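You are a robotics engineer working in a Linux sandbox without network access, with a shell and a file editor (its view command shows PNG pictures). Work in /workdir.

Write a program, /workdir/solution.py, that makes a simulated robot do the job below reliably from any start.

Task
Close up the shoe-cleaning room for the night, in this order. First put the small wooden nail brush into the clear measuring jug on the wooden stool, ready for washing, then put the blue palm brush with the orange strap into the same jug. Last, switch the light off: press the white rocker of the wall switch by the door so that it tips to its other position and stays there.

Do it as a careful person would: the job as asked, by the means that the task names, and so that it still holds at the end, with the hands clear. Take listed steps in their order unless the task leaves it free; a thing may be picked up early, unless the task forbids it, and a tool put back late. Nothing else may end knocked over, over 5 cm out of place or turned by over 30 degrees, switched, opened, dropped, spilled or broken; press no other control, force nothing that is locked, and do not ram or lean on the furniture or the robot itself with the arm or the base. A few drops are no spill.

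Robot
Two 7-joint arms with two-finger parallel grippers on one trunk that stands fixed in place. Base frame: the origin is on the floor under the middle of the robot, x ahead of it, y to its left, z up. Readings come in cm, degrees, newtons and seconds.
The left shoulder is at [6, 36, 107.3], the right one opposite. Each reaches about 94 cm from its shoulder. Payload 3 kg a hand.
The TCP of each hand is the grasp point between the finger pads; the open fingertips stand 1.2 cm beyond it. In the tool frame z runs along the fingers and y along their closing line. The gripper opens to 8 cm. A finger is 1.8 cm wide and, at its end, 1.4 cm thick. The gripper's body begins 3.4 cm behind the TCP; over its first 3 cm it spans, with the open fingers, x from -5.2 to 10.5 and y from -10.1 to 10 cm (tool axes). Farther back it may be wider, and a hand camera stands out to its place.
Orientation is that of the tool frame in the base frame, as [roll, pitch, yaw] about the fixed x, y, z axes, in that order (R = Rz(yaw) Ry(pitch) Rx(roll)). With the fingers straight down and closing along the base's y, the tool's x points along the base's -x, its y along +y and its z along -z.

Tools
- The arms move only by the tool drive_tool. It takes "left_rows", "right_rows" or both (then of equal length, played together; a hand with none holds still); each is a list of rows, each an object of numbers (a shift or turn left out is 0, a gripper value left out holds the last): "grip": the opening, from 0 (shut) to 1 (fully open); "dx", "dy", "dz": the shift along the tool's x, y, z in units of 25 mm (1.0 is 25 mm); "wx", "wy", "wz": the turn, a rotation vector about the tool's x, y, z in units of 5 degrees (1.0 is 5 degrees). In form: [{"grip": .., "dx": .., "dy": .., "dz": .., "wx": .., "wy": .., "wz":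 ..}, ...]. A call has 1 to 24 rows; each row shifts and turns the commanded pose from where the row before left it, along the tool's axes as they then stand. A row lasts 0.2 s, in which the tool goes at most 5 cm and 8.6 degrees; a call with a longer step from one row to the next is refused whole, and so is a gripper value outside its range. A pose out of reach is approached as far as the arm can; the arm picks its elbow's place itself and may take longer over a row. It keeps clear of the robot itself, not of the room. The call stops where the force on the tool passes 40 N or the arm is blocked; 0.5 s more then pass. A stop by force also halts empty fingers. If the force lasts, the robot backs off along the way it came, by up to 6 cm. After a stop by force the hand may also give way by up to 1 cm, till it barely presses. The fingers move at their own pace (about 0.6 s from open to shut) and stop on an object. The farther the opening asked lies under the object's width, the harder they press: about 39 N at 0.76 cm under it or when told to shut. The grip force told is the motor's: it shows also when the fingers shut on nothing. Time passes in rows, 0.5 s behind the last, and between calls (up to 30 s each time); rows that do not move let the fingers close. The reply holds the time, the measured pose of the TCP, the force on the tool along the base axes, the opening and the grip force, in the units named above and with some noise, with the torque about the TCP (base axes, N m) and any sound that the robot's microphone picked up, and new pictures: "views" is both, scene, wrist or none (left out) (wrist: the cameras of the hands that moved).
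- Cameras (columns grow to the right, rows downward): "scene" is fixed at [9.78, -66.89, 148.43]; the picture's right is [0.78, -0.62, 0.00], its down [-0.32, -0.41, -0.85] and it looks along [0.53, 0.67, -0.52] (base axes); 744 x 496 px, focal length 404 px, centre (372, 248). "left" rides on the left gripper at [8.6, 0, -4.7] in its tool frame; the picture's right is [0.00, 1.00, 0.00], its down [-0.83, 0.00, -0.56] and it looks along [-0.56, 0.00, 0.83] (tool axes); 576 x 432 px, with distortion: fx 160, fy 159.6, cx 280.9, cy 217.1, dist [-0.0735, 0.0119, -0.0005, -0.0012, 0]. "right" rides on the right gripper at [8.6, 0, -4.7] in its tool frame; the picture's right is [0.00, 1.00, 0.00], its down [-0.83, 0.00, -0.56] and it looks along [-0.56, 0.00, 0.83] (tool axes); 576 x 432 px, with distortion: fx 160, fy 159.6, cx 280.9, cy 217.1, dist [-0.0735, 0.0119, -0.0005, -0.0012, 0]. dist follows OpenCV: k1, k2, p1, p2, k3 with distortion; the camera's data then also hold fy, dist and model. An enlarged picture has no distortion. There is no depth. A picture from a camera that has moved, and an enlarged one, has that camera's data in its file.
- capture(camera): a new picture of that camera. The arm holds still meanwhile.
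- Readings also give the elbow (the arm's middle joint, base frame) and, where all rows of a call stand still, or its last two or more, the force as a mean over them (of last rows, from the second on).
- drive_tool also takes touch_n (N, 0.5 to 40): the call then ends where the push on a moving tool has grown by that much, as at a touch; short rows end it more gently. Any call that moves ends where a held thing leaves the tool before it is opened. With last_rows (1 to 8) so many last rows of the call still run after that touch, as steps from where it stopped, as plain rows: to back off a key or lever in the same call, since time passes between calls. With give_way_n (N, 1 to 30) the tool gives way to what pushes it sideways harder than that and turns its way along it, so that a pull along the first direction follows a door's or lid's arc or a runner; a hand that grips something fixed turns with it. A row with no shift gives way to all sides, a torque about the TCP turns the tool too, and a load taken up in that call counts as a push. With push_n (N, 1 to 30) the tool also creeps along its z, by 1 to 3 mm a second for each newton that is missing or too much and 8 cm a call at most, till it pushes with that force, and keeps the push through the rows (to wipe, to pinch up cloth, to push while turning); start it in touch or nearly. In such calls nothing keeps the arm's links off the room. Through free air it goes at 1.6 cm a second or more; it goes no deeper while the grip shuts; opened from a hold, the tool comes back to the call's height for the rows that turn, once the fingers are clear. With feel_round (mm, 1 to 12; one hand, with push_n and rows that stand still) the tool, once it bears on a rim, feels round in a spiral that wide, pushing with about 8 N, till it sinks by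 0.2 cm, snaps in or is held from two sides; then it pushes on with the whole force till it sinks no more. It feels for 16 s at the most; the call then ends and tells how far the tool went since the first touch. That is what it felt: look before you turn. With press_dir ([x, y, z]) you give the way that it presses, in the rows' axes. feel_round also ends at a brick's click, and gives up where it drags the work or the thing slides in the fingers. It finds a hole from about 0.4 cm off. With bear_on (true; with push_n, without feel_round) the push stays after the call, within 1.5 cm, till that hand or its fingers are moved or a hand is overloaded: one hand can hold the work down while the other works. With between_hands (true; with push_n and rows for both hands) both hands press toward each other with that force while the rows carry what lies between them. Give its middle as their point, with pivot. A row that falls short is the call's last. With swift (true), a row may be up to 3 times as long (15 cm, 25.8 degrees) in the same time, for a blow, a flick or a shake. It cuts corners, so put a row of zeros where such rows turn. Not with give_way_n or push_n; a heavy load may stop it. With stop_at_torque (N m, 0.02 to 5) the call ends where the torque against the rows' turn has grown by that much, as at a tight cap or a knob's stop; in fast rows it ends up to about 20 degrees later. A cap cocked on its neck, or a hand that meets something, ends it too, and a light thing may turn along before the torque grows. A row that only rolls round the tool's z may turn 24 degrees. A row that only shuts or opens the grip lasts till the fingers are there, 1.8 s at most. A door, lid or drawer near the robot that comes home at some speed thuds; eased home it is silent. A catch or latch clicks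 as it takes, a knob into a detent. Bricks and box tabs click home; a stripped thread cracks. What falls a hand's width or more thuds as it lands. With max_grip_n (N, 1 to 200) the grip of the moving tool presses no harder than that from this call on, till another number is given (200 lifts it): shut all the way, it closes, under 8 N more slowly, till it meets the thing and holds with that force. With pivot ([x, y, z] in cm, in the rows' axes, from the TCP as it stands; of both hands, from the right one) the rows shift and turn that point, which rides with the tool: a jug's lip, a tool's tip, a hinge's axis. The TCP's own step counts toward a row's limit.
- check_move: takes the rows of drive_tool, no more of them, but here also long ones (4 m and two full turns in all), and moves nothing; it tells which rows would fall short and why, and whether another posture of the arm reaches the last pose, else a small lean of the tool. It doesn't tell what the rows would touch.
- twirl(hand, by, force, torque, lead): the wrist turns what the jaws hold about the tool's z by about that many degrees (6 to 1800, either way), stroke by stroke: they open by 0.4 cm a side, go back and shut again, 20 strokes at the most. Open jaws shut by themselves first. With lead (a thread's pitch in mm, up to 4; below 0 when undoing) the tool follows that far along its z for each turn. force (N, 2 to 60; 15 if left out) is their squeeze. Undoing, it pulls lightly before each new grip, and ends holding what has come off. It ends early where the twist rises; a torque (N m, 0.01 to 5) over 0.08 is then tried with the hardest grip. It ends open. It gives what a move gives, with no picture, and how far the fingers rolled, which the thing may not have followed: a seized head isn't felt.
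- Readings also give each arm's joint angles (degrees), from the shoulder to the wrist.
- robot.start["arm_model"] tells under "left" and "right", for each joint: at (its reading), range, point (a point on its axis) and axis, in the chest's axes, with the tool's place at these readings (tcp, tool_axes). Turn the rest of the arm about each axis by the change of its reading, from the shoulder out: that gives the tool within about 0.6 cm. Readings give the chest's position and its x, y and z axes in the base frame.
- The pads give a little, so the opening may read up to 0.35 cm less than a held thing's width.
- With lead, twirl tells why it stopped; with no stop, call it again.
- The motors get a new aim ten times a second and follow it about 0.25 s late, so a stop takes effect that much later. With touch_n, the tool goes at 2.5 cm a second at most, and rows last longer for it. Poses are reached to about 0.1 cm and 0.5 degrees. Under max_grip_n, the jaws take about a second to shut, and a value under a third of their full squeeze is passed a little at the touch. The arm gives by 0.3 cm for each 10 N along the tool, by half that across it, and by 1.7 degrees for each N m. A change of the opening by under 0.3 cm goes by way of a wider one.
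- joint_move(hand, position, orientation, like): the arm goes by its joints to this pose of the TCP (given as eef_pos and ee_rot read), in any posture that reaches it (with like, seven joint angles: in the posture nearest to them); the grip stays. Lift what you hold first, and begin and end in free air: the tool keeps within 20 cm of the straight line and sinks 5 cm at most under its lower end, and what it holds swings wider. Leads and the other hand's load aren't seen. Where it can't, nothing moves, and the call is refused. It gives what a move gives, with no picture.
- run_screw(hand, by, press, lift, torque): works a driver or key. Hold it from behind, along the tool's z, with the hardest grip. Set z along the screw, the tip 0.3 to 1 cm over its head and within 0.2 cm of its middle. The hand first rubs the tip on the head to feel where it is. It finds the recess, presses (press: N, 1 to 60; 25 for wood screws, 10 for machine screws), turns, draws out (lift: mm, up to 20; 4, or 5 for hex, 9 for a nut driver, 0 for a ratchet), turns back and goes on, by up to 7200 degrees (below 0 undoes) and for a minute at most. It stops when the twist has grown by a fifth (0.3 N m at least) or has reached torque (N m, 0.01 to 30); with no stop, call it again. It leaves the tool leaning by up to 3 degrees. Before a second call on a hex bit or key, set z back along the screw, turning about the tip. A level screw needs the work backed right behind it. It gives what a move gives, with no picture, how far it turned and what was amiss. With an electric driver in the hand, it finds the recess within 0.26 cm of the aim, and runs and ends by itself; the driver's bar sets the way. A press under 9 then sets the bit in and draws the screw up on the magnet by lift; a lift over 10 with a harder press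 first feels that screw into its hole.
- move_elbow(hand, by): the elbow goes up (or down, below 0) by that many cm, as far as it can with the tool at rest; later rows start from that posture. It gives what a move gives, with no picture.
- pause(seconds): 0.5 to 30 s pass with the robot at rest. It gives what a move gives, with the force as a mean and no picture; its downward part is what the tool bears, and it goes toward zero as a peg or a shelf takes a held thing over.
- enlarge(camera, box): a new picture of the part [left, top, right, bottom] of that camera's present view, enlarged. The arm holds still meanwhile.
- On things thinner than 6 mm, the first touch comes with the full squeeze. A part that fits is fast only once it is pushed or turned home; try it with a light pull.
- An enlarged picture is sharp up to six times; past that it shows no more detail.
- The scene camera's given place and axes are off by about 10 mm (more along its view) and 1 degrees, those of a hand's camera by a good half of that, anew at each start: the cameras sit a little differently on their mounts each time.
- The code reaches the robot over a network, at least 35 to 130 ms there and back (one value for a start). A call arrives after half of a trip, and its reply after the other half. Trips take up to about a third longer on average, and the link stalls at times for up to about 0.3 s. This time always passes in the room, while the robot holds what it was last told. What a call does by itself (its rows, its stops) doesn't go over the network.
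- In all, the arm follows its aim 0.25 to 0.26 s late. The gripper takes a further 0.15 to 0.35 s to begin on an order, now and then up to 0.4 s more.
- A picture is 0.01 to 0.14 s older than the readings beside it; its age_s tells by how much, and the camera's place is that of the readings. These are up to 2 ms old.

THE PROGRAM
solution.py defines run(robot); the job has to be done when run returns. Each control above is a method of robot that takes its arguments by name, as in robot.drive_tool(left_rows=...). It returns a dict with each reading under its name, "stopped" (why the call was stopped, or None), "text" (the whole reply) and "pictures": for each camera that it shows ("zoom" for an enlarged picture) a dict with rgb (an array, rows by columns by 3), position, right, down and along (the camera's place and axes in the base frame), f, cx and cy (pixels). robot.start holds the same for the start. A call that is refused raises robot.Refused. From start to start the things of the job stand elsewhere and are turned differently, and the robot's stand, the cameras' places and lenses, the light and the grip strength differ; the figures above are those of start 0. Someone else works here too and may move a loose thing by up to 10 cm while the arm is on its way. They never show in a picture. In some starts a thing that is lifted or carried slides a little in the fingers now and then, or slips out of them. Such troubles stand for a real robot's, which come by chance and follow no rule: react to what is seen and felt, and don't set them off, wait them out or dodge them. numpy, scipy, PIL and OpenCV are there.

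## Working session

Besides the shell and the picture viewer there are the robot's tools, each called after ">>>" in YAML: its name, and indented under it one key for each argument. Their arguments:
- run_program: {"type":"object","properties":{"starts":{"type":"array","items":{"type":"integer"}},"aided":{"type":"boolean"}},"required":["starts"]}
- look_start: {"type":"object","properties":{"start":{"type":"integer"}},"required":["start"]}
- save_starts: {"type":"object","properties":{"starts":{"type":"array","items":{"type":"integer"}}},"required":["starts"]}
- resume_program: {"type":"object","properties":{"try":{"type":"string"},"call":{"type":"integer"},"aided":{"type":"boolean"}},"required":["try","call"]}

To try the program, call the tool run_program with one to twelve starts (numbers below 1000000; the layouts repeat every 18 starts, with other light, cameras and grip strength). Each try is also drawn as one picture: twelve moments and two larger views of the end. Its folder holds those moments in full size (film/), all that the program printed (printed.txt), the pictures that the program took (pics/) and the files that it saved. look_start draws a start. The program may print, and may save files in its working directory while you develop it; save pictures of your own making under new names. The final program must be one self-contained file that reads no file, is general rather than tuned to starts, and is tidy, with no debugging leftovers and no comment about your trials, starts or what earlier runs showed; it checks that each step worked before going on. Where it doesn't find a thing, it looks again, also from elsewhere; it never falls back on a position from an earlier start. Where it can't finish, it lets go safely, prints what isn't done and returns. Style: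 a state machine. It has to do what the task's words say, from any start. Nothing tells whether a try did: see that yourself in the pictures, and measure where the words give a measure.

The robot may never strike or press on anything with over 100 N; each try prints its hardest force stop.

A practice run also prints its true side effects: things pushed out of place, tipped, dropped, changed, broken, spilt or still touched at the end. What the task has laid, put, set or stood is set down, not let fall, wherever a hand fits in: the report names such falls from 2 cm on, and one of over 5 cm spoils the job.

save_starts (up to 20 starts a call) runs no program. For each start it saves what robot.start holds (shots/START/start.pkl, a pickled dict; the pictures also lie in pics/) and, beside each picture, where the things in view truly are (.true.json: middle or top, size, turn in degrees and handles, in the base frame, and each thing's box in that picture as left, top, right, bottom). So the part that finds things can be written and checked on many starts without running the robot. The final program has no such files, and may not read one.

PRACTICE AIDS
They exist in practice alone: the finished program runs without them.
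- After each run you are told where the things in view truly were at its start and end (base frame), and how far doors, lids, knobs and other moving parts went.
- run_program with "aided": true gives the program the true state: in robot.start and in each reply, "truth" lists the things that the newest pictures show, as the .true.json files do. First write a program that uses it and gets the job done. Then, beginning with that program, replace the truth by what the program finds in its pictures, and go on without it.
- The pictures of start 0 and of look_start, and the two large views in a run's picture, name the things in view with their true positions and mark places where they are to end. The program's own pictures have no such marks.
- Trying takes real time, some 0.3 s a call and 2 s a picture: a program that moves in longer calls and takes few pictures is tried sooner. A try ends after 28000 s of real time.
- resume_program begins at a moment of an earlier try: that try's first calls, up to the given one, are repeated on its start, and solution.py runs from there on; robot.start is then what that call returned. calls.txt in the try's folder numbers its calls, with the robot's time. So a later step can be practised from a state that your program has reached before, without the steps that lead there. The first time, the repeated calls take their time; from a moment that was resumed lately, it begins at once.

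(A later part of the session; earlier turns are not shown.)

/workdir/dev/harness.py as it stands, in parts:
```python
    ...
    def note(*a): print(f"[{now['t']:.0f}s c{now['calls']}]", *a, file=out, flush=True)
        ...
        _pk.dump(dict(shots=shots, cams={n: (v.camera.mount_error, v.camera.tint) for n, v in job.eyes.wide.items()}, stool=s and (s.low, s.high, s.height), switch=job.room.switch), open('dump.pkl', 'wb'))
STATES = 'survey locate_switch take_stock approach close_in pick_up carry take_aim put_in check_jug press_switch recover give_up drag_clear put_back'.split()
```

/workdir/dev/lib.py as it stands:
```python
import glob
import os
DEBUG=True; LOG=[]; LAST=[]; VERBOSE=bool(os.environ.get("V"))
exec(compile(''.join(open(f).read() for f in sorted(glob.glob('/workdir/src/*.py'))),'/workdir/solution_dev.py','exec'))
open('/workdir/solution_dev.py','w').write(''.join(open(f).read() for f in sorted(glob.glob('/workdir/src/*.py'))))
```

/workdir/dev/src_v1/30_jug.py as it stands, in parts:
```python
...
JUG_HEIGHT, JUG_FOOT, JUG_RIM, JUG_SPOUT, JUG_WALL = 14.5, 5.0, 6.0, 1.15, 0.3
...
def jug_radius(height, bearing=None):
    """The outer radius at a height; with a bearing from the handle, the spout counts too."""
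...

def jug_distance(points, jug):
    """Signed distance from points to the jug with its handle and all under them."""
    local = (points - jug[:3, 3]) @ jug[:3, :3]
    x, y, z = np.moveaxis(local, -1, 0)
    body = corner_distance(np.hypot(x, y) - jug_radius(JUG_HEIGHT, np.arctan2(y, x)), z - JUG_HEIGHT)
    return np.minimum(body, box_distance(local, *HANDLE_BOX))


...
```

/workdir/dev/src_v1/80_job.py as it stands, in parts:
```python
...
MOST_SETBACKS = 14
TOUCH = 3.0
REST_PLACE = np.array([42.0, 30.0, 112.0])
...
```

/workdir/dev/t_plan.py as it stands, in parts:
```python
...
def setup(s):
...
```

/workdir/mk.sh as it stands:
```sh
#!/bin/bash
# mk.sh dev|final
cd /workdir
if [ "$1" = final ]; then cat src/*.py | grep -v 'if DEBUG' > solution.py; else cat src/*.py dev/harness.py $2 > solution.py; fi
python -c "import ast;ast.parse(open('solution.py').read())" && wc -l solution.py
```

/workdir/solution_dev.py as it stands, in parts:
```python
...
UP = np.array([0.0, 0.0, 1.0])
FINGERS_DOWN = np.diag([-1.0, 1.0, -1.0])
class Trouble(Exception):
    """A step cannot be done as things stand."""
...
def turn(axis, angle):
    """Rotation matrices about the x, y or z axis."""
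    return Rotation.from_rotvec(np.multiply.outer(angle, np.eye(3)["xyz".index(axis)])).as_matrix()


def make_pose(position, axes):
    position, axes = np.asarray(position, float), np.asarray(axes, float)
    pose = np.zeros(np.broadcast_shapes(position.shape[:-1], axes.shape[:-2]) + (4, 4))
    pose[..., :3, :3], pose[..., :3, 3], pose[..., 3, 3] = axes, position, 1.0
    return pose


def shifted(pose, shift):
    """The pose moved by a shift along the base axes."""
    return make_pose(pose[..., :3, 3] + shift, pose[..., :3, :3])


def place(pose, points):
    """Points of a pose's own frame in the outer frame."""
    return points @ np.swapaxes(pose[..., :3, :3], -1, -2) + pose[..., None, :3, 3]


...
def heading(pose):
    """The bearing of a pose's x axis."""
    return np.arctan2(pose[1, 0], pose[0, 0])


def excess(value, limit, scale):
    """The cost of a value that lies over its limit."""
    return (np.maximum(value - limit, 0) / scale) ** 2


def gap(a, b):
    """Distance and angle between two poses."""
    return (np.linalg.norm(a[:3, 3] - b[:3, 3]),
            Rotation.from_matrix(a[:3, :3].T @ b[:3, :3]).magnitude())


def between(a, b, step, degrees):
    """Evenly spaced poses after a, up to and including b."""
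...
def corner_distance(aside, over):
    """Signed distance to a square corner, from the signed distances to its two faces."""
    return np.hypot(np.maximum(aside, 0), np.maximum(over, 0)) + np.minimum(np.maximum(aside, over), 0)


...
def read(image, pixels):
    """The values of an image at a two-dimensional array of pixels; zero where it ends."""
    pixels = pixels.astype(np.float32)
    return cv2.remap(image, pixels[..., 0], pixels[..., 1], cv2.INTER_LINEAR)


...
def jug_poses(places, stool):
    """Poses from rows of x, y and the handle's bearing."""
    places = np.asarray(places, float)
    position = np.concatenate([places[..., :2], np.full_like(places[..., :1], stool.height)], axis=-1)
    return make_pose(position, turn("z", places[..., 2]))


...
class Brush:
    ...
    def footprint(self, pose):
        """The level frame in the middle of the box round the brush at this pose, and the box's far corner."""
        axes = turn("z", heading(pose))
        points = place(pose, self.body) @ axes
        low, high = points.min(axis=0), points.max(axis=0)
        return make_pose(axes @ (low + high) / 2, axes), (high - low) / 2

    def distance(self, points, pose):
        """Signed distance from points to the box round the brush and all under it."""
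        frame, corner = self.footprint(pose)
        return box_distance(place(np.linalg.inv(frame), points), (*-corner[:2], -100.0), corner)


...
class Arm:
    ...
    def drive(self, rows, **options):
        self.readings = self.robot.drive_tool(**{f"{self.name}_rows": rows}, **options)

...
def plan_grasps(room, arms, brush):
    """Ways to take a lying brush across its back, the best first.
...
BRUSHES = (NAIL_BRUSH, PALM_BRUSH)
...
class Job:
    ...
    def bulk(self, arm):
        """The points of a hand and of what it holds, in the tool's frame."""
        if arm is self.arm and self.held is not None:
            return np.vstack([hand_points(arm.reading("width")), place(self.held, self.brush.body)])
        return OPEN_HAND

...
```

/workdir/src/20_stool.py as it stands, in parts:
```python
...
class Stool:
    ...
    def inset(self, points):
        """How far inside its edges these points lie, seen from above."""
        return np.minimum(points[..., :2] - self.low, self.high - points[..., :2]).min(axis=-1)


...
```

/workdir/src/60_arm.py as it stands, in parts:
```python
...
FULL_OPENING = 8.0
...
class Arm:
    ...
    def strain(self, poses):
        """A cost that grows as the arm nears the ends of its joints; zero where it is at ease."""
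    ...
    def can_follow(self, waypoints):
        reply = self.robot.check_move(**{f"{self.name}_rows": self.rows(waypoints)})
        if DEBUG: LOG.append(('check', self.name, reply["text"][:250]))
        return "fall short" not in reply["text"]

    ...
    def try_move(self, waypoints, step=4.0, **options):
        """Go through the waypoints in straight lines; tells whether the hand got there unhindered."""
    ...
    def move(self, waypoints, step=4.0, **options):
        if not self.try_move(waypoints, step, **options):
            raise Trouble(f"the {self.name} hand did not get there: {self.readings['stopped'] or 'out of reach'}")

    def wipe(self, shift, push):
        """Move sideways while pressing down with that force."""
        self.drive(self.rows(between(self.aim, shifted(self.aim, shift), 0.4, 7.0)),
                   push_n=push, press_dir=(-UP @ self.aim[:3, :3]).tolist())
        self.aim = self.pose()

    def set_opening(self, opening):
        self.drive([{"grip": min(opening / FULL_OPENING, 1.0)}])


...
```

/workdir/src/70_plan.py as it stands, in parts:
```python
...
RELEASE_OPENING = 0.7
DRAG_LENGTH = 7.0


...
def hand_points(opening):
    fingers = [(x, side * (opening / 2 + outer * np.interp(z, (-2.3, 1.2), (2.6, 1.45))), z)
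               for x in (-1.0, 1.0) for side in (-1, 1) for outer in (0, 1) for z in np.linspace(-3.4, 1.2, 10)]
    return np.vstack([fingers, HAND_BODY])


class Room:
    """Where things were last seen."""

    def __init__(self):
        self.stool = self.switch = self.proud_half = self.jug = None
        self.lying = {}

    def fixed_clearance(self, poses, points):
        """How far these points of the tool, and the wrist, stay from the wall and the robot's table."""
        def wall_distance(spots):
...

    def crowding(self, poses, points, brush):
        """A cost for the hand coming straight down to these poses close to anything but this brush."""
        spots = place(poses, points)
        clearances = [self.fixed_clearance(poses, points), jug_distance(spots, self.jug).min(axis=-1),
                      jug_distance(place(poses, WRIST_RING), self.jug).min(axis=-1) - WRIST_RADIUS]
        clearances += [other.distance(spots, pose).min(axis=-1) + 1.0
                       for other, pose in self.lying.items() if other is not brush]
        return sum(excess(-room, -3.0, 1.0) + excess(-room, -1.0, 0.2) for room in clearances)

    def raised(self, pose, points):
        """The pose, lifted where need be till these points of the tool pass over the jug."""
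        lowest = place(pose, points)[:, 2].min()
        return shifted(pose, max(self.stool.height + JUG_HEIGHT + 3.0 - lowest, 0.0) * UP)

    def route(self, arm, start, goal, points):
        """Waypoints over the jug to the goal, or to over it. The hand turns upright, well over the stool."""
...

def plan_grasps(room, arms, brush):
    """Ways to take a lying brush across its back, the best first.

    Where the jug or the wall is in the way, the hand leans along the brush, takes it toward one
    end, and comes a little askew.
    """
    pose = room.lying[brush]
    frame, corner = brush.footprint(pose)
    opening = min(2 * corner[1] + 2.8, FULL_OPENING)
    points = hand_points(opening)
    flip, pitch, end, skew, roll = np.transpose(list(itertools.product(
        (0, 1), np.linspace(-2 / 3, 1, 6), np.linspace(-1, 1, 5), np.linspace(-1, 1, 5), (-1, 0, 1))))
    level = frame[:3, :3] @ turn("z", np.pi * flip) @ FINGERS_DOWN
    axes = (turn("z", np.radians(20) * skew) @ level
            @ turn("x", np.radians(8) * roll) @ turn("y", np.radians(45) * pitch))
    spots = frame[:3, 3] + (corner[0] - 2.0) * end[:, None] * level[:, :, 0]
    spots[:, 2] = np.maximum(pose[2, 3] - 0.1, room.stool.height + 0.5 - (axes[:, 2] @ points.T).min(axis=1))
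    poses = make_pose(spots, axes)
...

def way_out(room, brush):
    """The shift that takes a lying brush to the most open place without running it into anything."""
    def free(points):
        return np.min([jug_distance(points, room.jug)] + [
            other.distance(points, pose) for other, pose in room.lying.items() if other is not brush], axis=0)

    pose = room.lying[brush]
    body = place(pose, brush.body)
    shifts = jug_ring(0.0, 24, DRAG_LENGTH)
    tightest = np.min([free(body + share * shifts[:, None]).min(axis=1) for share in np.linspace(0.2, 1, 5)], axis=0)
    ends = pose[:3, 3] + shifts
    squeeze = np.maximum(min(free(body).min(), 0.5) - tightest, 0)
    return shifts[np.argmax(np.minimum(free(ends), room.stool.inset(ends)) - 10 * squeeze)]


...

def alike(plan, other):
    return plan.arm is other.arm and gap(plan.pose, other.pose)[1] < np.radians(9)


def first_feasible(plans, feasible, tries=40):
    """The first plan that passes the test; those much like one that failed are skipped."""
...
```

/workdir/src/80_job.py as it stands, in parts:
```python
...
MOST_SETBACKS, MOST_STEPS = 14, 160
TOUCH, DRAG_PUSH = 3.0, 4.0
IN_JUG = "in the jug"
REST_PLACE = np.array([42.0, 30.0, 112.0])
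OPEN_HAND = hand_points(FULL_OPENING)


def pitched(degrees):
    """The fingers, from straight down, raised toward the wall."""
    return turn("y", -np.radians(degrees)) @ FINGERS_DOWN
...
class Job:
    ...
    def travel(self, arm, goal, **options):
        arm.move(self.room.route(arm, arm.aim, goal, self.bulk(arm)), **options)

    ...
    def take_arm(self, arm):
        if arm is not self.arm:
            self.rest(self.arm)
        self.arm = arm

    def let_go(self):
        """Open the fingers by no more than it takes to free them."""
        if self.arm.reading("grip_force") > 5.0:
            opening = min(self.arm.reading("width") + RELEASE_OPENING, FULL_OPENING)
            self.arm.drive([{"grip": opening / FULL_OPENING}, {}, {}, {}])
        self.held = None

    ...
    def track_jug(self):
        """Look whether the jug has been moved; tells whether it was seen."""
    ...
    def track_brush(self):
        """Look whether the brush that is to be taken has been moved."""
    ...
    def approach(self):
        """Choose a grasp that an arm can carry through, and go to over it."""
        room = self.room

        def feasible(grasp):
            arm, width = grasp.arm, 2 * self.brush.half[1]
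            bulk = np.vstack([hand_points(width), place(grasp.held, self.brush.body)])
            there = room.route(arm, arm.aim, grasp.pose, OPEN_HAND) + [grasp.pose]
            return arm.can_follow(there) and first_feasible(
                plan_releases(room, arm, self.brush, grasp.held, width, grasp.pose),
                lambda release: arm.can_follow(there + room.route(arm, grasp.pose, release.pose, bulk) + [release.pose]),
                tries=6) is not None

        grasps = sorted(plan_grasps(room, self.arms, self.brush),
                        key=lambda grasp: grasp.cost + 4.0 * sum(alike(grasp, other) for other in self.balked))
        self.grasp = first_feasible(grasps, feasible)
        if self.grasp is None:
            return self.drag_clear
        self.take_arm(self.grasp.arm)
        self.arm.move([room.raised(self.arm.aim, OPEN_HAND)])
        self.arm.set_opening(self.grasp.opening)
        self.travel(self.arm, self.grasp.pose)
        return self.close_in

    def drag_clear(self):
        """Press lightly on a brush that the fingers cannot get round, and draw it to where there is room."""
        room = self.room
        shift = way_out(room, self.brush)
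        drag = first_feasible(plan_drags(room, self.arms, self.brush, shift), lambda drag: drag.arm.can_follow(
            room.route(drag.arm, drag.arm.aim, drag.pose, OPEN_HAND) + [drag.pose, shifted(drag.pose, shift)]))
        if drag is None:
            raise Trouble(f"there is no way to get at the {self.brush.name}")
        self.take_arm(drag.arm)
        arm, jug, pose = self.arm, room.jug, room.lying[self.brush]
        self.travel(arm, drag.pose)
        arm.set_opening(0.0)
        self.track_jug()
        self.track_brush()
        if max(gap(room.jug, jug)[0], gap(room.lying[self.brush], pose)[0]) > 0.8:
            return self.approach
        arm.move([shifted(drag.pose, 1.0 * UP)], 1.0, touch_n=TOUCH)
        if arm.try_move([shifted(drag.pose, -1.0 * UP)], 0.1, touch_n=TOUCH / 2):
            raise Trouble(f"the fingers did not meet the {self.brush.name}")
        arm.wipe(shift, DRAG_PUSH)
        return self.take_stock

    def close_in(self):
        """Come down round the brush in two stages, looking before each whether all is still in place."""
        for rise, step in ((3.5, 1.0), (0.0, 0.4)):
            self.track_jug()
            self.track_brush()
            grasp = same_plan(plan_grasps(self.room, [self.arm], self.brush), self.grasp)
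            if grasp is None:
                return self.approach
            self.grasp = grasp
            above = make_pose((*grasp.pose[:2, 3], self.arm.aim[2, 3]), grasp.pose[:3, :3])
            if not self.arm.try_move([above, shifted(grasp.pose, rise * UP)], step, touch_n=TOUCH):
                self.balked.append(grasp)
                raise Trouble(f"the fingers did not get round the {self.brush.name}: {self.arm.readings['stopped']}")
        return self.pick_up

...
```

```bash
cd /workdir; cat > dev/t_map.py <<'EOF'
import sys,time; sys.path.insert(0,'dev')
from t_plan import *
room,arms=setup(18+17)
room.jug=jug_poses([52,0,0.],room.stool)
for b in BRUSHES:
    print(b.name,'rows: angle from radial; cols: gap to the jug foot')
    for ang in (0,20,35,50,65,80,90):
        line=f'{ang:3d} '
        for g in (0,1,2,3,4,5,6,8):
            u=np.array([np.cos(-1.9),np.sin(-1.9),0]); 
            for r in np.arange(5,30,.1):
                P=make_pose(room.jug[:3,3]+r*u+b.rests[0][1]*UP,turn('z',-1.9+np.radians(ang)))
                if np.linalg.norm((place(P,b.body)-room.jug[:3,3])[:,:2],axis=1).min()>5.15+g: break
            room.lying={b:P}; p=plan_grasps(room,arms,b)
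            line+=f' r{r:4.1f}:'+(f'{p[0].cost:4.1f}' if p else ' -- ')
        print(line)
EOF
python dev/t_map.py
```

```text
nail brush rows: angle from radial; cols: gap to the jug foot
  0  r10.0: 2.5 r11.0: 1.6 r12.0: 1.3 r13.0: 0.9 r14.0: 1.0 r15.0: 1.0 r16.0: 1.0 r18.0: 0.8
 20  r 9.9: 2.0 r10.9: 1.8 r11.9: 1.3 r12.9: 1.0 r13.9: 0.9 r14.9: 0.9 r15.9: 0.9 r17.9: 0.8
 35  r 9.4: 3.0 r10.5: 2.0 r11.5: 1.6 r12.5: 1.3 r13.5: 0.9 r14.5: 0.9 r15.5: 0.9 r17.6: 0.9
 50  r 8.6: 5.0 r 9.7: 3.7 r10.7: 3.0 r11.8: 2.0 r12.8: 1.8 r13.8: 1.4 r14.9: 1.3 r16.9: 1.0
 65  r 7.8:15.4 r 8.8: 8.1 r 9.9: 5.9 r10.9: 4.0 r12.0: 3.0 r13.0: 2.5 r14.0: 2.5 r16.1: 1.9
 80  r 7.1: --  r 8.1: --  r 9.2: --  r10.2: 9.7 r11.3: 6.7 r12.3: 5.5 r13.3: 4.8 r15.3: 3.7
 90  r 7.1: --  r 8.1: --  r 9.1: --  r10.1: --  r11.1:13.0 r12.1: 8.2 r13.1: 7.0 r15.1: 5.9
palm brush rows: angle from radial; cols: gap to the jug foot
  0  r 9.3: 3.7 r10.3: 2.7 r11.3: 1.6 r12.3: 1.3 r13.3: 1.0 r14.3: 1.0 r15.3: 1.0 r17.3: 1.1
 20  r 9.4: 3.0 r10.4: 1.9 r11.4: 1.5 r12.4: 1.3 r13.4: 0.9 r14.4: 0.9 r15.4: 0.9 r17.4: 0.9
 35  r 9.2: 3.6 r10.2: 2.8 r11.2: 1.9 r12.2: 1.3 r13.2: 1.0 r14.2: 1.0 r15.2: 0.9 r17.2: 0.9
 50  r 8.8: 6.3 r 9.8: 4.3 r10.8: 3.5 r11.8: 2.2 r12.9: 1.8 r13.9: 1.4 r14.9: 1.4 r16.9: 1.0
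 65  r 8.2:23.4 r 9.3: 9.0 r10.3: 6.7 r11.3: 4.8 r12.3: 3.4 r13.4: 2.5 r14.4: 2.4 r16.4: 1.7
 80  r 7.8: --  r 8.8: --  r 9.8: --  r10.8:11.9 r11.9: 7.1 r12.9: 5.7 r13.9: 5.0 r15.9: 3.5
 90  r 7.7: --  r 8.7: --  r 9.7: --  r10.7: --  r11.7:16.0 r12.7: 8.7 r13.7: 7.4 r15.7: 5.9
```

```bash
cd /workdir; python - <<'EOF'
p='src/30_jug.py'; s=open(p).read()
s=s.replace('''def jug_distance(points, jug):
    """Signed distance from points to the jug with its handle and all under them."""''','''def jug_distance(points, jug, from_above=True):
    """Signed distance from points to the jug and its handle. From above, all under its rim counts too."""''')
s=s.replace('''    body = corner_distance(np.hypot(x, y) - jug_radius(JUG_HEIGHT, np.arctan2(y, x)), z - JUG_HEIGHT)
    return''','''    radius = jug_radius(JUG_HEIGHT if from_above else z, np.arctan2(y, x))
    body = corner_distance(np.hypot(x, y) - radius, z - JUG_HEIGHT)
    return''')
open(p,'w').write(s)

p='src/60_arm.py'; s=open(p).read()
a=s.index('    def wipe('); b=s.index('    def set_opening(')
s=s[:a]+s[b:]
open(p,'w').write(s)

p='src/70_plan.py'; s=open(p).read()
s=s.replace("DRAG_LENGTH = 7.0\n","PUSH_RUN_UP, PUSH_LENGTH = 1.3, 5.0\n")
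s=s.replace('''class Room:
''','''OPEN_HAND = hand_points(FULL_OPENING)


class Room:
''')
s=s.replace('''    def crowding(self, poses, points, brush):
        """A cost for the hand coming straight down to these poses close to anything but this brush."""
        spots = place(poses, points)
        clearances = [self.fixed_clearance(poses, points), jug_distance(spots, self.jug).min(axis=-1),''','''    def crowding(self, poses, points, brush, from_above=True):
        """A cost for the hand coming close to anything but this brush at these poses."""
        spots = place(poses, points)
        clearances = [self.fixed_clearance(poses, points), jug_distance(spots, self.jug, from_above).min(axis=-1),''')
s=s.replace('''def plan_grasps(room, arms, brush):
    """Ways to take a lying brush across its back, the best first.''','''class Push(NamedTuple):
    """A pose of one open hand, and the shift with which it pushes from there."""
    cost: float
    arm: Arm
    pose: np.ndarray
    shift: np.ndarray


def plan_grasps(room, arms, brush, pose):
    """Ways to take a brush that lies at this pose across its back, the best first.''')
s=s.replace('''    """
    pose = room.lying[brush]
    frame, corner = brush.footprint(pose)
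    opening''','''    """
    frame, corner = brush.footprint(pose)
    opening''')
a=s.index('def way_out('); b=s.index('def alike(')
s=s[:a]+'''def plan_pushes(room, arms, brush, pose):
    """Ways to push a brush along or across itself with one finger, to where it can be taken; the best first."""
    def clearance(at):
        body = place(at, brush.body)
        return min([jug_distance(body, room.jug, from_above=False).min()] + [
            other.distance(body, lies).min() for other, lies in room.lying.items() if other is not brush])

    frame, corner = brush.footprint(pose)
    yaw, pitch, side = np.transpose(list(itertools.product(range(0, 360, 15), range(-30, 46, 15), (-1, 1))))
    axes = frame[:3, :3] @ turn("z", np.radians(yaw)) @ FINGERS_DOWN @ turn("y", np.radians(pitch))
    finger = axes[:, :, 1] * side[:, None] * (FULL_OPENING / 2 + 0.7) + 0.5 * axes[:, :, 2]
    pushes = []
    for axis, sign in itertools.product((0, 1), (-1, 1)):
        way = sign * frame[:3, axis]
        end = shifted(pose, PUSH_LENGTH * way)
        if (min(clearance(at) for at in between(pose, end, 1.0, 7.0)) < min(clearance(pose), 0.5) - 0.4
                or room.stool.inset(end[:3, 3]) < min(room.stool.inset(pose[:3, 3]), 6.0)):
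            continue
        gain = min([grasp.cost for grasp in plan_grasps(room, arms, brush, end)[:1]] + [30.0])
        spots = frame[:3, 3] - (corner[axis] + 1.0 + PUSH_RUN_UP) * way - finger
        spots[:, 2] = frame[2, 3] - corner[2] + 0.8 - (axes[:, 2] @ OPEN_HAND.T).min(axis=1)
        poses, shift = make_pose(spots, axes), (PUSH_RUN_UP + PUSH_LENGTH) * way
        crowding = [room.crowding(shifted(poses, share * shift), OPEN_HAND, brush, from_above=share == 0)
                    for share in (0, 0.5, 1)]
        cost = (gain + np.max(crowding, axis=0) + (pitch / 30) ** 2 + excess(spots[:, 2] - frame[2, 3], 0.8, 0.2)
                + excess(-brush.distance(place(poses, OPEN_HAND), pose).min(axis=1), -0.6, 0.2))
        for arm in arms:
            total = cost + np.maximum(arm.strain(poses), arm.strain(shifted(poses, shift)))
            pushes += [Push(total[k], arm, poses[k], shift) for k in np.flatnonzero(total < 60)]
    return sorted(pushes, key=lambda push: push.cost)


'''+s[b:]
open(p,'w').write(s)

p='src/80_job.py'; s=open(p).read()
s=s.replace("TOUCH, DRAG_PUSH = 3.0, 4.0","TOUCH = 3.0").replace("OPEN_HAND = hand_points(FULL_OPENING)\n","")
s=s.replace("plan_grasps(room, self.arms, self.brush),","plan_grasps(room, self.arms, self.brush, room.lying[self.brush]),")
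s=s.replace("plan_grasps(self.room, [self.arm], self.brush), self.grasp)","plan_grasps(self.room, [self.arm], self.brush, self.room.lying[self.brush]), self.grasp)")
s=s.replace("return self.drag_clear","return self.push_clear")
a=s.index('    def drag_clear('); b=s.index('    def close_in(')
s=s[:a]+'''    def push_clear(self):
        """Push a brush that the fingers cannot get round to where there is room for them."""
        room = self.room
        jug, pose = room.jug, room.lying[self.brush]
        push = first_feasible(plan_pushes(room, self.arms, self.brush, pose), lambda push: push.arm.can_follow(
            room.route(push.arm, push.arm.aim, push.pose, OPEN_HAND) + [push.pose, shifted(push.pose, push.shift)]))
        if push is None:
            raise Trouble(f"there is no way to get at the {self.brush.name}")
        self.reach_over(push.arm, push.pose, FULL_OPENING)
        self.track_jug()
        self.track_brush()
        if max(gap(room.jug, jug)[0], gap(room.lying[self.brush], pose)[0]) > 0.8:
            return self.approach
        self.arm.move([push.pose], 1.0, touch_n=TOUCH)
        self.arm.try_move([shifted(push.pose, push.shift)], 0.4, touch_n=TOUCH)
        self.arm.move([push.pose], 1.0)
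        return self.take_stock

'''+s[b:]
s=s.replace('''        self.take_arm(self.grasp.arm)
        self.arm.move([room.raised(self.arm.aim, OPEN_HAND)])
        self.arm.set_opening(self.grasp.opening)
        self.travel(self.arm, self.grasp.pose)
''','''        self.reach_over(self.grasp.arm, self.grasp.pose, self.grasp.opening)
''')
s=s.replace('''    def let_go(self):''','''    def reach_over(self, arm, pose, opening):
        self.take_arm(arm)
        self.travel(arm, pose)
        arm.set_opening(opening)

    def let_go(self):''')
open(p,'w').write(s)
EOF
sed -i 's/drag_clear/push_clear/' dev/harness.py
sed -i 's/plan_grasps(room,arms,b)/plan_grasps(room,arms,b,room.lying[b])/' dev/t_plan.py dev/t_map.py
cat > dev/t_push.py <<'EOF'
import sys,time; sys.path.insert(0,'dev')
from t_plan import *
room,arms=setup(18+17)
for jug,bear in (([52,0,0.],-1.9),([52,0,0.],3.14),([62,0,1.5],0.),([52,0,0.],1.0)):
  room.jug=jug_poses(jug,room.stool); print('jug',jug,'bearing',bear)
  for b in BRUSHES:
    for ang in (75,90):
        for g in (0,1.5,3):
            u=np.array([np.cos(bear),np.sin(bear),0]); 
            for r in np.arange(5,30,.1):
                P=make_pose(room.jug[:3,3]+r*u+b.rests[0][1]*UP,turn('z',bear+np.radians(ang)))
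                if jug_distance(place(P,b.body),room.jug,False).min()>g: break
            room.lying={b:P}; G=plan_grasps(room,arms,b,P); t=time.time(); p=plan_pushes(room,arms,b,P); t=time.time()-t
            line=f'  {b.name[:4]} {ang} gap {g} grasp {G[0].cost if G else -1:.0f} '
            if p:
                q=p[0]; line+=f'push {q.cost:.0f} {q.arm.name} way {q.shift@P[:3,:3]} tilt {np.degrees(np.arccos(-q.pose[2,2]*.99999)):.0f} z {q.pose[2,3]-50:.1f} clear {[round(float(jug_distance(place(shifted(q.pose,k*q.shift),OPEN_HAND),room.jug,k==0).min()),1) for k in (0,.5,1)]} t {t:.1f}'
            print(line)
EOF
python dev/t_push.py
```

```text
jug [52, 0, 0.0] bearing -1.9
  nail 75 gap 0 grasp -1 push 20 left way [6.3 0.  0. ] tilt 30 z 2.3 clear [1.0, 0.9, 0.4] t 1.8
  nail 75 gap 1.5 grasp 20 push 6 left way [6.3 0.  0. ] tilt 30 z 2.3 clear [2.4, 2.2, 1.6] t 1.8
  nail 75 gap 3 grasp 7 push 3 left way [6.3 0.  0. ] tilt 30 z 2.3 clear [3.7, 3.7, 2.8] t 1.8
  nail 90 gap 0 grasp -1 push 15 right way [-6.3 -0.   0. ] tilt 30 z 2.3 clear [1.7, 1.6, 0.8] t 1.8
  nail 90 gap 1.5 grasp -1 push 9 right way [-6.3 -0.   0. ] tilt 30 z 2.3 clear [3.1, 2.9, 2.2] t 1.8
  nail 90 gap 3 grasp -1 push 5 right way [-6.3 -0.   0. ] tilt 30 z 2.3 clear [4.5, 4.4, 3.7] t 1.8
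  palm 75 gap 0 grasp -1 push 17 left way [6.3 0.  0. ] tilt 30 z 2.3 clear [1.3, 1.2, 0.5] t 1.8
  palm 75 gap 1.5 grasp -1 push 6 left way [6.3 0.  0. ] tilt 30 z 2.3 clear [2.6, 2.6, 1.7] t 1.7
  palm 75 gap 3 grasp 8 push 3 right way [6.3 0.  0. ] tilt 15 z 2.2 clear [2.2, 3.0, 2.3] t 1.7
  palm 90 gap 0 grasp -1 push 17 right way [-6.3 -0.   0. ] tilt 30 z 2.3 clear [2.0, 1.9, 1.2] t 1.8
  palm 90 gap 1.5 grasp -1 push 9 right way [-6.3 -0.   0. ] tilt 30 z 2.3 clear [3.4, 3.3, 2.6] t 1.9
  palm 90 gap 3 grasp -1 push 5 right way [6.3 0.  0. ] tilt 15 z 2.2 clear [2.2, 2.4, 3.1] t 1.8
jug [52, 0, 0.0] bearing 3.14
  nail 75 gap 0 grasp -1 push 21 right way [6.3 0.  0. ] tilt 30 z 2.3 clear [0.9, 0.9, 0.4] t 1.8
  nail 75 gap 1.5 grasp 23 push 7 right way [6.3 0.  0. ] tilt 30 z 2.3 clear [2.2, 2.2, 1.6] t 1.9
  nail 75 gap 3 grasp 7 push 4 right way [6.3 0.  0. ] tilt 30 z 2.3 clear [3.6, 3.6, 2.6] t 1.8
  nail 90 gap 0 grasp -1 push 13 left way [-6.3 -0.   0. ] tilt 30 z 2.3 clear [1.0, 1.6, 0.8] t 1.9
  nail 90 gap 1.5 grasp -1 push 7 left way [-6.3 -0.   0. ] tilt 30 z 2.3 clear [2.3, 3.0, 2.1] t 1.9
  nail 90 gap 3 grasp -1 push 5 right way [6.3 0.  0. ] tilt 30 z 2.3 clear [3.7, 4.4, 3.4] t 1.9
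  palm 75 gap 0 grasp -1 push 18 right way [6.3 0.  0. ] tilt 30 z 2.3 clear [1.2, 1.2, 0.5] t 1.8
  palm 75 gap 1.5 grasp -1 push 7 right way [6.3 0.  0. ] tilt 30 z 2.3 clear [2.5, 2.5, 1.5] t 1.8
  palm 75 gap 3 grasp 10 push 3 right way [6.3 0.  0. ] tilt 30 z 2.3 clear [3.8, 3.7, 3.0] t 1.8
  palm 90 gap 0 grasp -1 push 14 left way [-6.3 -0.   0. ] tilt 30 z 2.3 clear [1.5, 1.9, 1.2] t 1.8
  palm 90 gap 1.5 grasp -1 push 8 left way [-6.3 -0.   0. ] tilt 30 z 2.3 clear [2.9, 3.3, 2.6] t 1.9
  palm 90 gap 3 grasp -1 push 6 left way [-6.3 -0.   0. ] tilt 15 z 2.2 clear [2.5, 2.5, 2.1] t 1.8
jug [62, 0, 1.5] bearing 0.0
  nail 75 gap 0 grasp -1 
  nail 75 gap 1.5 grasp -1 
  nail 75 gap 3 grasp -1 
  nail 90 gap 0 grasp -1 
  nail 90 gap 1.5 grasp -1 
  nail 90 gap 3 grasp -1 
  palm 75 gap 0 grasp -1 
  palm 75 gap 1.5 grasp -1 
  palm 75 gap 3 grasp -1 
  palm 90 gap 0 grasp -1 
  palm 90 gap 1.5 grasp -1 
  palm 90 gap 3 grasp -1 
jug [52, 0, 0.0] bearing 1.0
  nail 75 gap 0 grasp -1 
  nail 75 gap 1.5 grasp 20 
  nail 75 gap 3 grasp 7 push 22 left way [ 6.3 -0.   0. ] tilt 30 z 2.3 clear [1.3, 2.0, 3.6] t 1.8
  nail 90 gap 0 grasp -1 push 57 left way [6.3 0.  0. ] tilt 30 z 2.3 clear [-0.1, -0.1, 0.7] t 1.2
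  nail 90 gap 1.5 grasp -1 push 21 left way [6.3 0.  0. ] tilt 30 z 2.3 clear [1.1, 0.5, 1.1] t 1.7
  nail 90 gap 3 grasp -1 push 8 left way [6.3 0.  0. ] tilt 30 z 2.3 clear [2.5, 1.5, 2.4] t 1.9
  palm 75 gap 0 grasp -1 
  palm 75 gap 1.5 grasp -1 push 19 left way [ 6.3 -0.   0. ] tilt 30 z 2.3 clear [0.7, 1.2, 2.9] t 1.2
  palm 75 gap 3 grasp 8 push 11 left way [ 6.3 -0.   0. ] tilt 15 z 2.2 clear [0.9, 1.2, 2.6] t 1.8
  palm 90 gap 0 grasp -1 push 30 left way [6.3 0.  0. ] tilt 30 z 2.3 clear [0.5, 0.4, 1.2] t 1.2
  palm 90 gap 1.5 grasp -1 push 18 left way [6.3 0.  0. ] tilt 30 z 2.3 clear [1.9, 1.9, 2.7] t 1.9
  palm 90 gap 3 grasp -1 push 8 left way [6.3 0.  0. ] tilt 30 z 2.3 clear [3.2, 1.8, 3.1] t 1.8
```

```bash
cd /workdir; sed -i 's/< min(room.stool.inset(pose\[:3, 3\]), 6.0)):/< min(room.stool.inset(pose[:3, 3]) - 0.5, 6.0)):/' src/70_plan.py
cat > dev/x_drop.py <<'EOF'


def HOOK(job, now, note, robot):
    carry = job.carry; done = set()
    rng = np.random.default_rng(int(abs(robot.start['left_eef_pos'][0]) * 100) + SEED)
    def dropper():
        if job.brush in done: return carry
        done.add(job.brush); room, arm = job.room, job.arm
        for _ in range(300):
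            r, roll, pitch, low = SPEC(rng)
            b = rng.uniform(0, 6.28); u = np.array([np.cos(b), np.sin(b), 0])
            if abs((b - heading(room.jug) + np.pi) % (2 * np.pi) - np.pi) < 1.2 and r < 14: continue
            P = make_pose(room.jug[:3, 3] + r * u + 17.5 * UP, turn('z', b + np.pi / 2 + np.pi * rng.integers(2) + rng.normal(0, .1)) @ turn('x', roll) @ turn('y', pitch))
            T = P @ np.linalg.inv(job.held)
            if room.stool.inset(P[:3, 3]) < 10 or arm.strain(T) > 3 or room.fixed_clearance(T, OPEN_HAND) < 4: continue
            if any(np.linalg.norm((p - P)[:2, 3]) < 10 for p in room.lying.values()): continue
            if arm.can_follow(room.route(arm, arm.aim, T, job.bulk(arm)) + [T]): break
        else:
            return carry
        note('EXP drop', job.brush.name, P[:3, 3], r, roll, pitch)
        job.travel(arm, T)
        if low: arm.try_move([T], 0.4, touch_n=2)
        job.let_go(); arm.drive([{}] * 4)
        return job.take_stock
    job.carry = lambda: dropper()
    job.carry.__name__ = 'carry'
    job.carry = dropper
    def carry2():
        return carry() if job.brush in done else dropper()
    job.carry = carry2
EOF
(cat dev/x_drop.py; echo "SEED = 0; SPEC = lambda rng: (rng.uniform(8.3, 9.5), 0, 0, False)") > /tmp/x.py; ./mk.sh dev /tmp/x.py
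```

```text
1520 solution.py
```

>>> run_program:
  starts: [2,5,6,15]
  aided: true

```text
start 2: the program ran to its end; ended at 325 s after 288 calls; force stops 0; side effects: none; picture: runs/013_start2/film.png
truly, at the start (base frame, cm): nail brush middle [37.6, 3.6, 51.7], turned 8.0 degrees; measuring jug middle [64.5, -4.2, 57.2], turned -89.0 degrees; blue palm brush middle [38.1, 15.4, 51.4], turned -12.0 degrees; light switch rocker middle [88.6, -15.0, 119.3], turned to 7.0 degrees (shut -7.0, open 7.0)
truly, at the end (base frame, cm): nail brush middle [64.7, -4.0, 52.5], turned -163.0 degrees; measuring jug middle [64.7, -5.0, 57.2], turned -88.0 degrees; blue palm brush middle [64.1, -1.0, 54.3], turned -106.0 degrees; light switch rocker middle [88.6, -15.0, 119.3], turned to -6.9 degrees (shut -7.0, open 7.0)
truly, parts that move: light switch rocker turns from -7 (shut) to 7 (open) degrees: 7 at the start, -6.9 to 7 on the way, -6.9 at the end
Done: both brushes are in the jug and the light is off.

start 5: the program ran to its end; ended at 354 s after 306 calls; force stops 0; side effects: none; picture: runs/013_start5/film.png
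truly, at the start (base frame, cm): nail brush middle [42.5, -27.0, 51.7], turned -117.0 degrees; measuring jug middle [56.5, 2.1, 57.2], turned 143.0 degrees; blue palm brush middle [28.2, -1.7, 51.4], turned 8.0 degrees; light switch rocker middle [78.6, -20.0, 119.3], turned to 7.0 degrees (shut -7.0, open 7.0)
truly, at the end (base frame, cm): nail brush middle [58.6, 1.0, 52.1], turned -20.0 degrees; measuring jug middle [57.4, 1.9, 57.2], turned 142.0 degrees; blue palm brush middle [59.1, 0.3, 55.2], turned 127.0 degrees; light switch rocker middle [78.6, -20.0, 119.3], turned to -6.9 degrees (shut -7.0, open 7.0)
truly, parts that move: light switch rocker turns from -7 (shut) to 7 (open) degrees: 7 at the start, -6.9 to 7 on the way, -6.9 at the end
pick_up: the right hand did not get there: stopped in row 3 (right hand): the held thing left the tool; the commanded pose is now the measured one
Done: both brushes are in the jug and the light is off.

start 6: the program ran to its end; ended at 605 s after 580 calls; force stops 0; side effects: none; picture: runs/013_start6/film.png
truly, at the start (base frame, cm): nail brush middle [51.0, -9.4, 51.7], turned -29.0 degrees; measuring jug middle [35.4, 2.9, 57.2], turned 72.0 degrees; blue palm brush middle [60.9, 17.3, 51.4], turned 74.0 degrees; light switch rocker middle [78.6, -15.0, 119.3], turned to 7.0 degrees (shut -7.0, open 7.0)
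truly, at the end (base frame, cm): nail brush middle [35.6, 1.5, 52.1], turned 16.0 degrees; measuring jug middle [36.0, 3.1, 57.2], turned 73.0 degrees; blue palm brush middle [24.0, -23.0, 51.4], turned -66.0 degrees; light switch rocker middle [78.6, -15.0, 119.3], turned to 7.0 degrees (shut -7.0, open 7.0)
truly, parts that move: light switch rocker turns from -7 (shut) to 7 (open) degrees: 7 at the start, 7 to 7 on the way, 7 at the end
take_stock: the palm brush is not to be seen
take_stock: the palm brush is not to be seen
take_stock: the palm brush is not to be seen
take_stock: the palm brush is not to be seen
take_stock: the palm brush is not to be seen
take_stock: the palm brush is not to be seen
push_clear: the right hand did not get there: stopped in row 19 (right hand): the force on the tool changed by as much as was asked; the commanded pose now lies on the row's line, as far along as the tool got
take_stock: the palm brush is not to be seen
take_stock: the palm brush is not to be seen
push_clear: the right hand did not get there: stopped in row 19 (right hand): the force on the tool changed by as much as was asked; the commanded pose now lies on the row's line, as far along as the tool got
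take_stock: the palm brush is not to be seen
take_stock: the palm brush is not to be seen
push_clear: there is no way to get at the palm brush
take_stock: the palm brush is not to be seen
take_stock: the palm brush is not to be seen
Not done: the palm brush is not in the jug.
Not done: the light is still on.

start 15: the program ran to its end; ended at 204 s after 192 calls; force stops 1, the hardest at 40 N; side effects: none; picture: runs/013_start15/film.png
truly, at the start (base frame, cm): nail brush middle [47.2, -16.7, 51.7], turned -60.0 degrees; measuring jug middle [50.3, 18.8, 57.2], turned 147.0 degrees; blue palm brush middle [31.2, 15.8, 51.4], turned 71.0 degrees; light switch rocker middle [83.6, -15.0, 119.3], turned to 7.0 degrees (shut -7.0, open 7.0)
truly, at the end (base frame, cm): nail brush middle [51.4, 17.9, 52.1], turned -40.0 degrees; measuring jug middle [50.3, 18.8, 57.2], turned 147.0 degrees; blue palm brush middle [51.4, 18.2, 55.2], turned 50.0 degrees; light switch rocker middle [83.6, -15.0, 119.3], turned to -6.9 degrees (shut -7.0, open 7.0)
truly, parts that move: light switch rocker turns from -7 (shut) to 7 (open) degrees: 7 at the start, -6.9 to 7 on the way, -6.9 at the end
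close_in: the fingers did not get round the nail brush: stopped in row 2 (right hand): the force on the tool changed by as much as was asked; the commanded pose now lies on the row's line, as far along as the tool got
approach: the right hand did not get there: stopped in row 20 (right hand): the force on the tool passed its limit at 40 N (the readings are from after the stop); the commanded pose is now the measured one
Done: both brushes are in the jug and the light is off.
```

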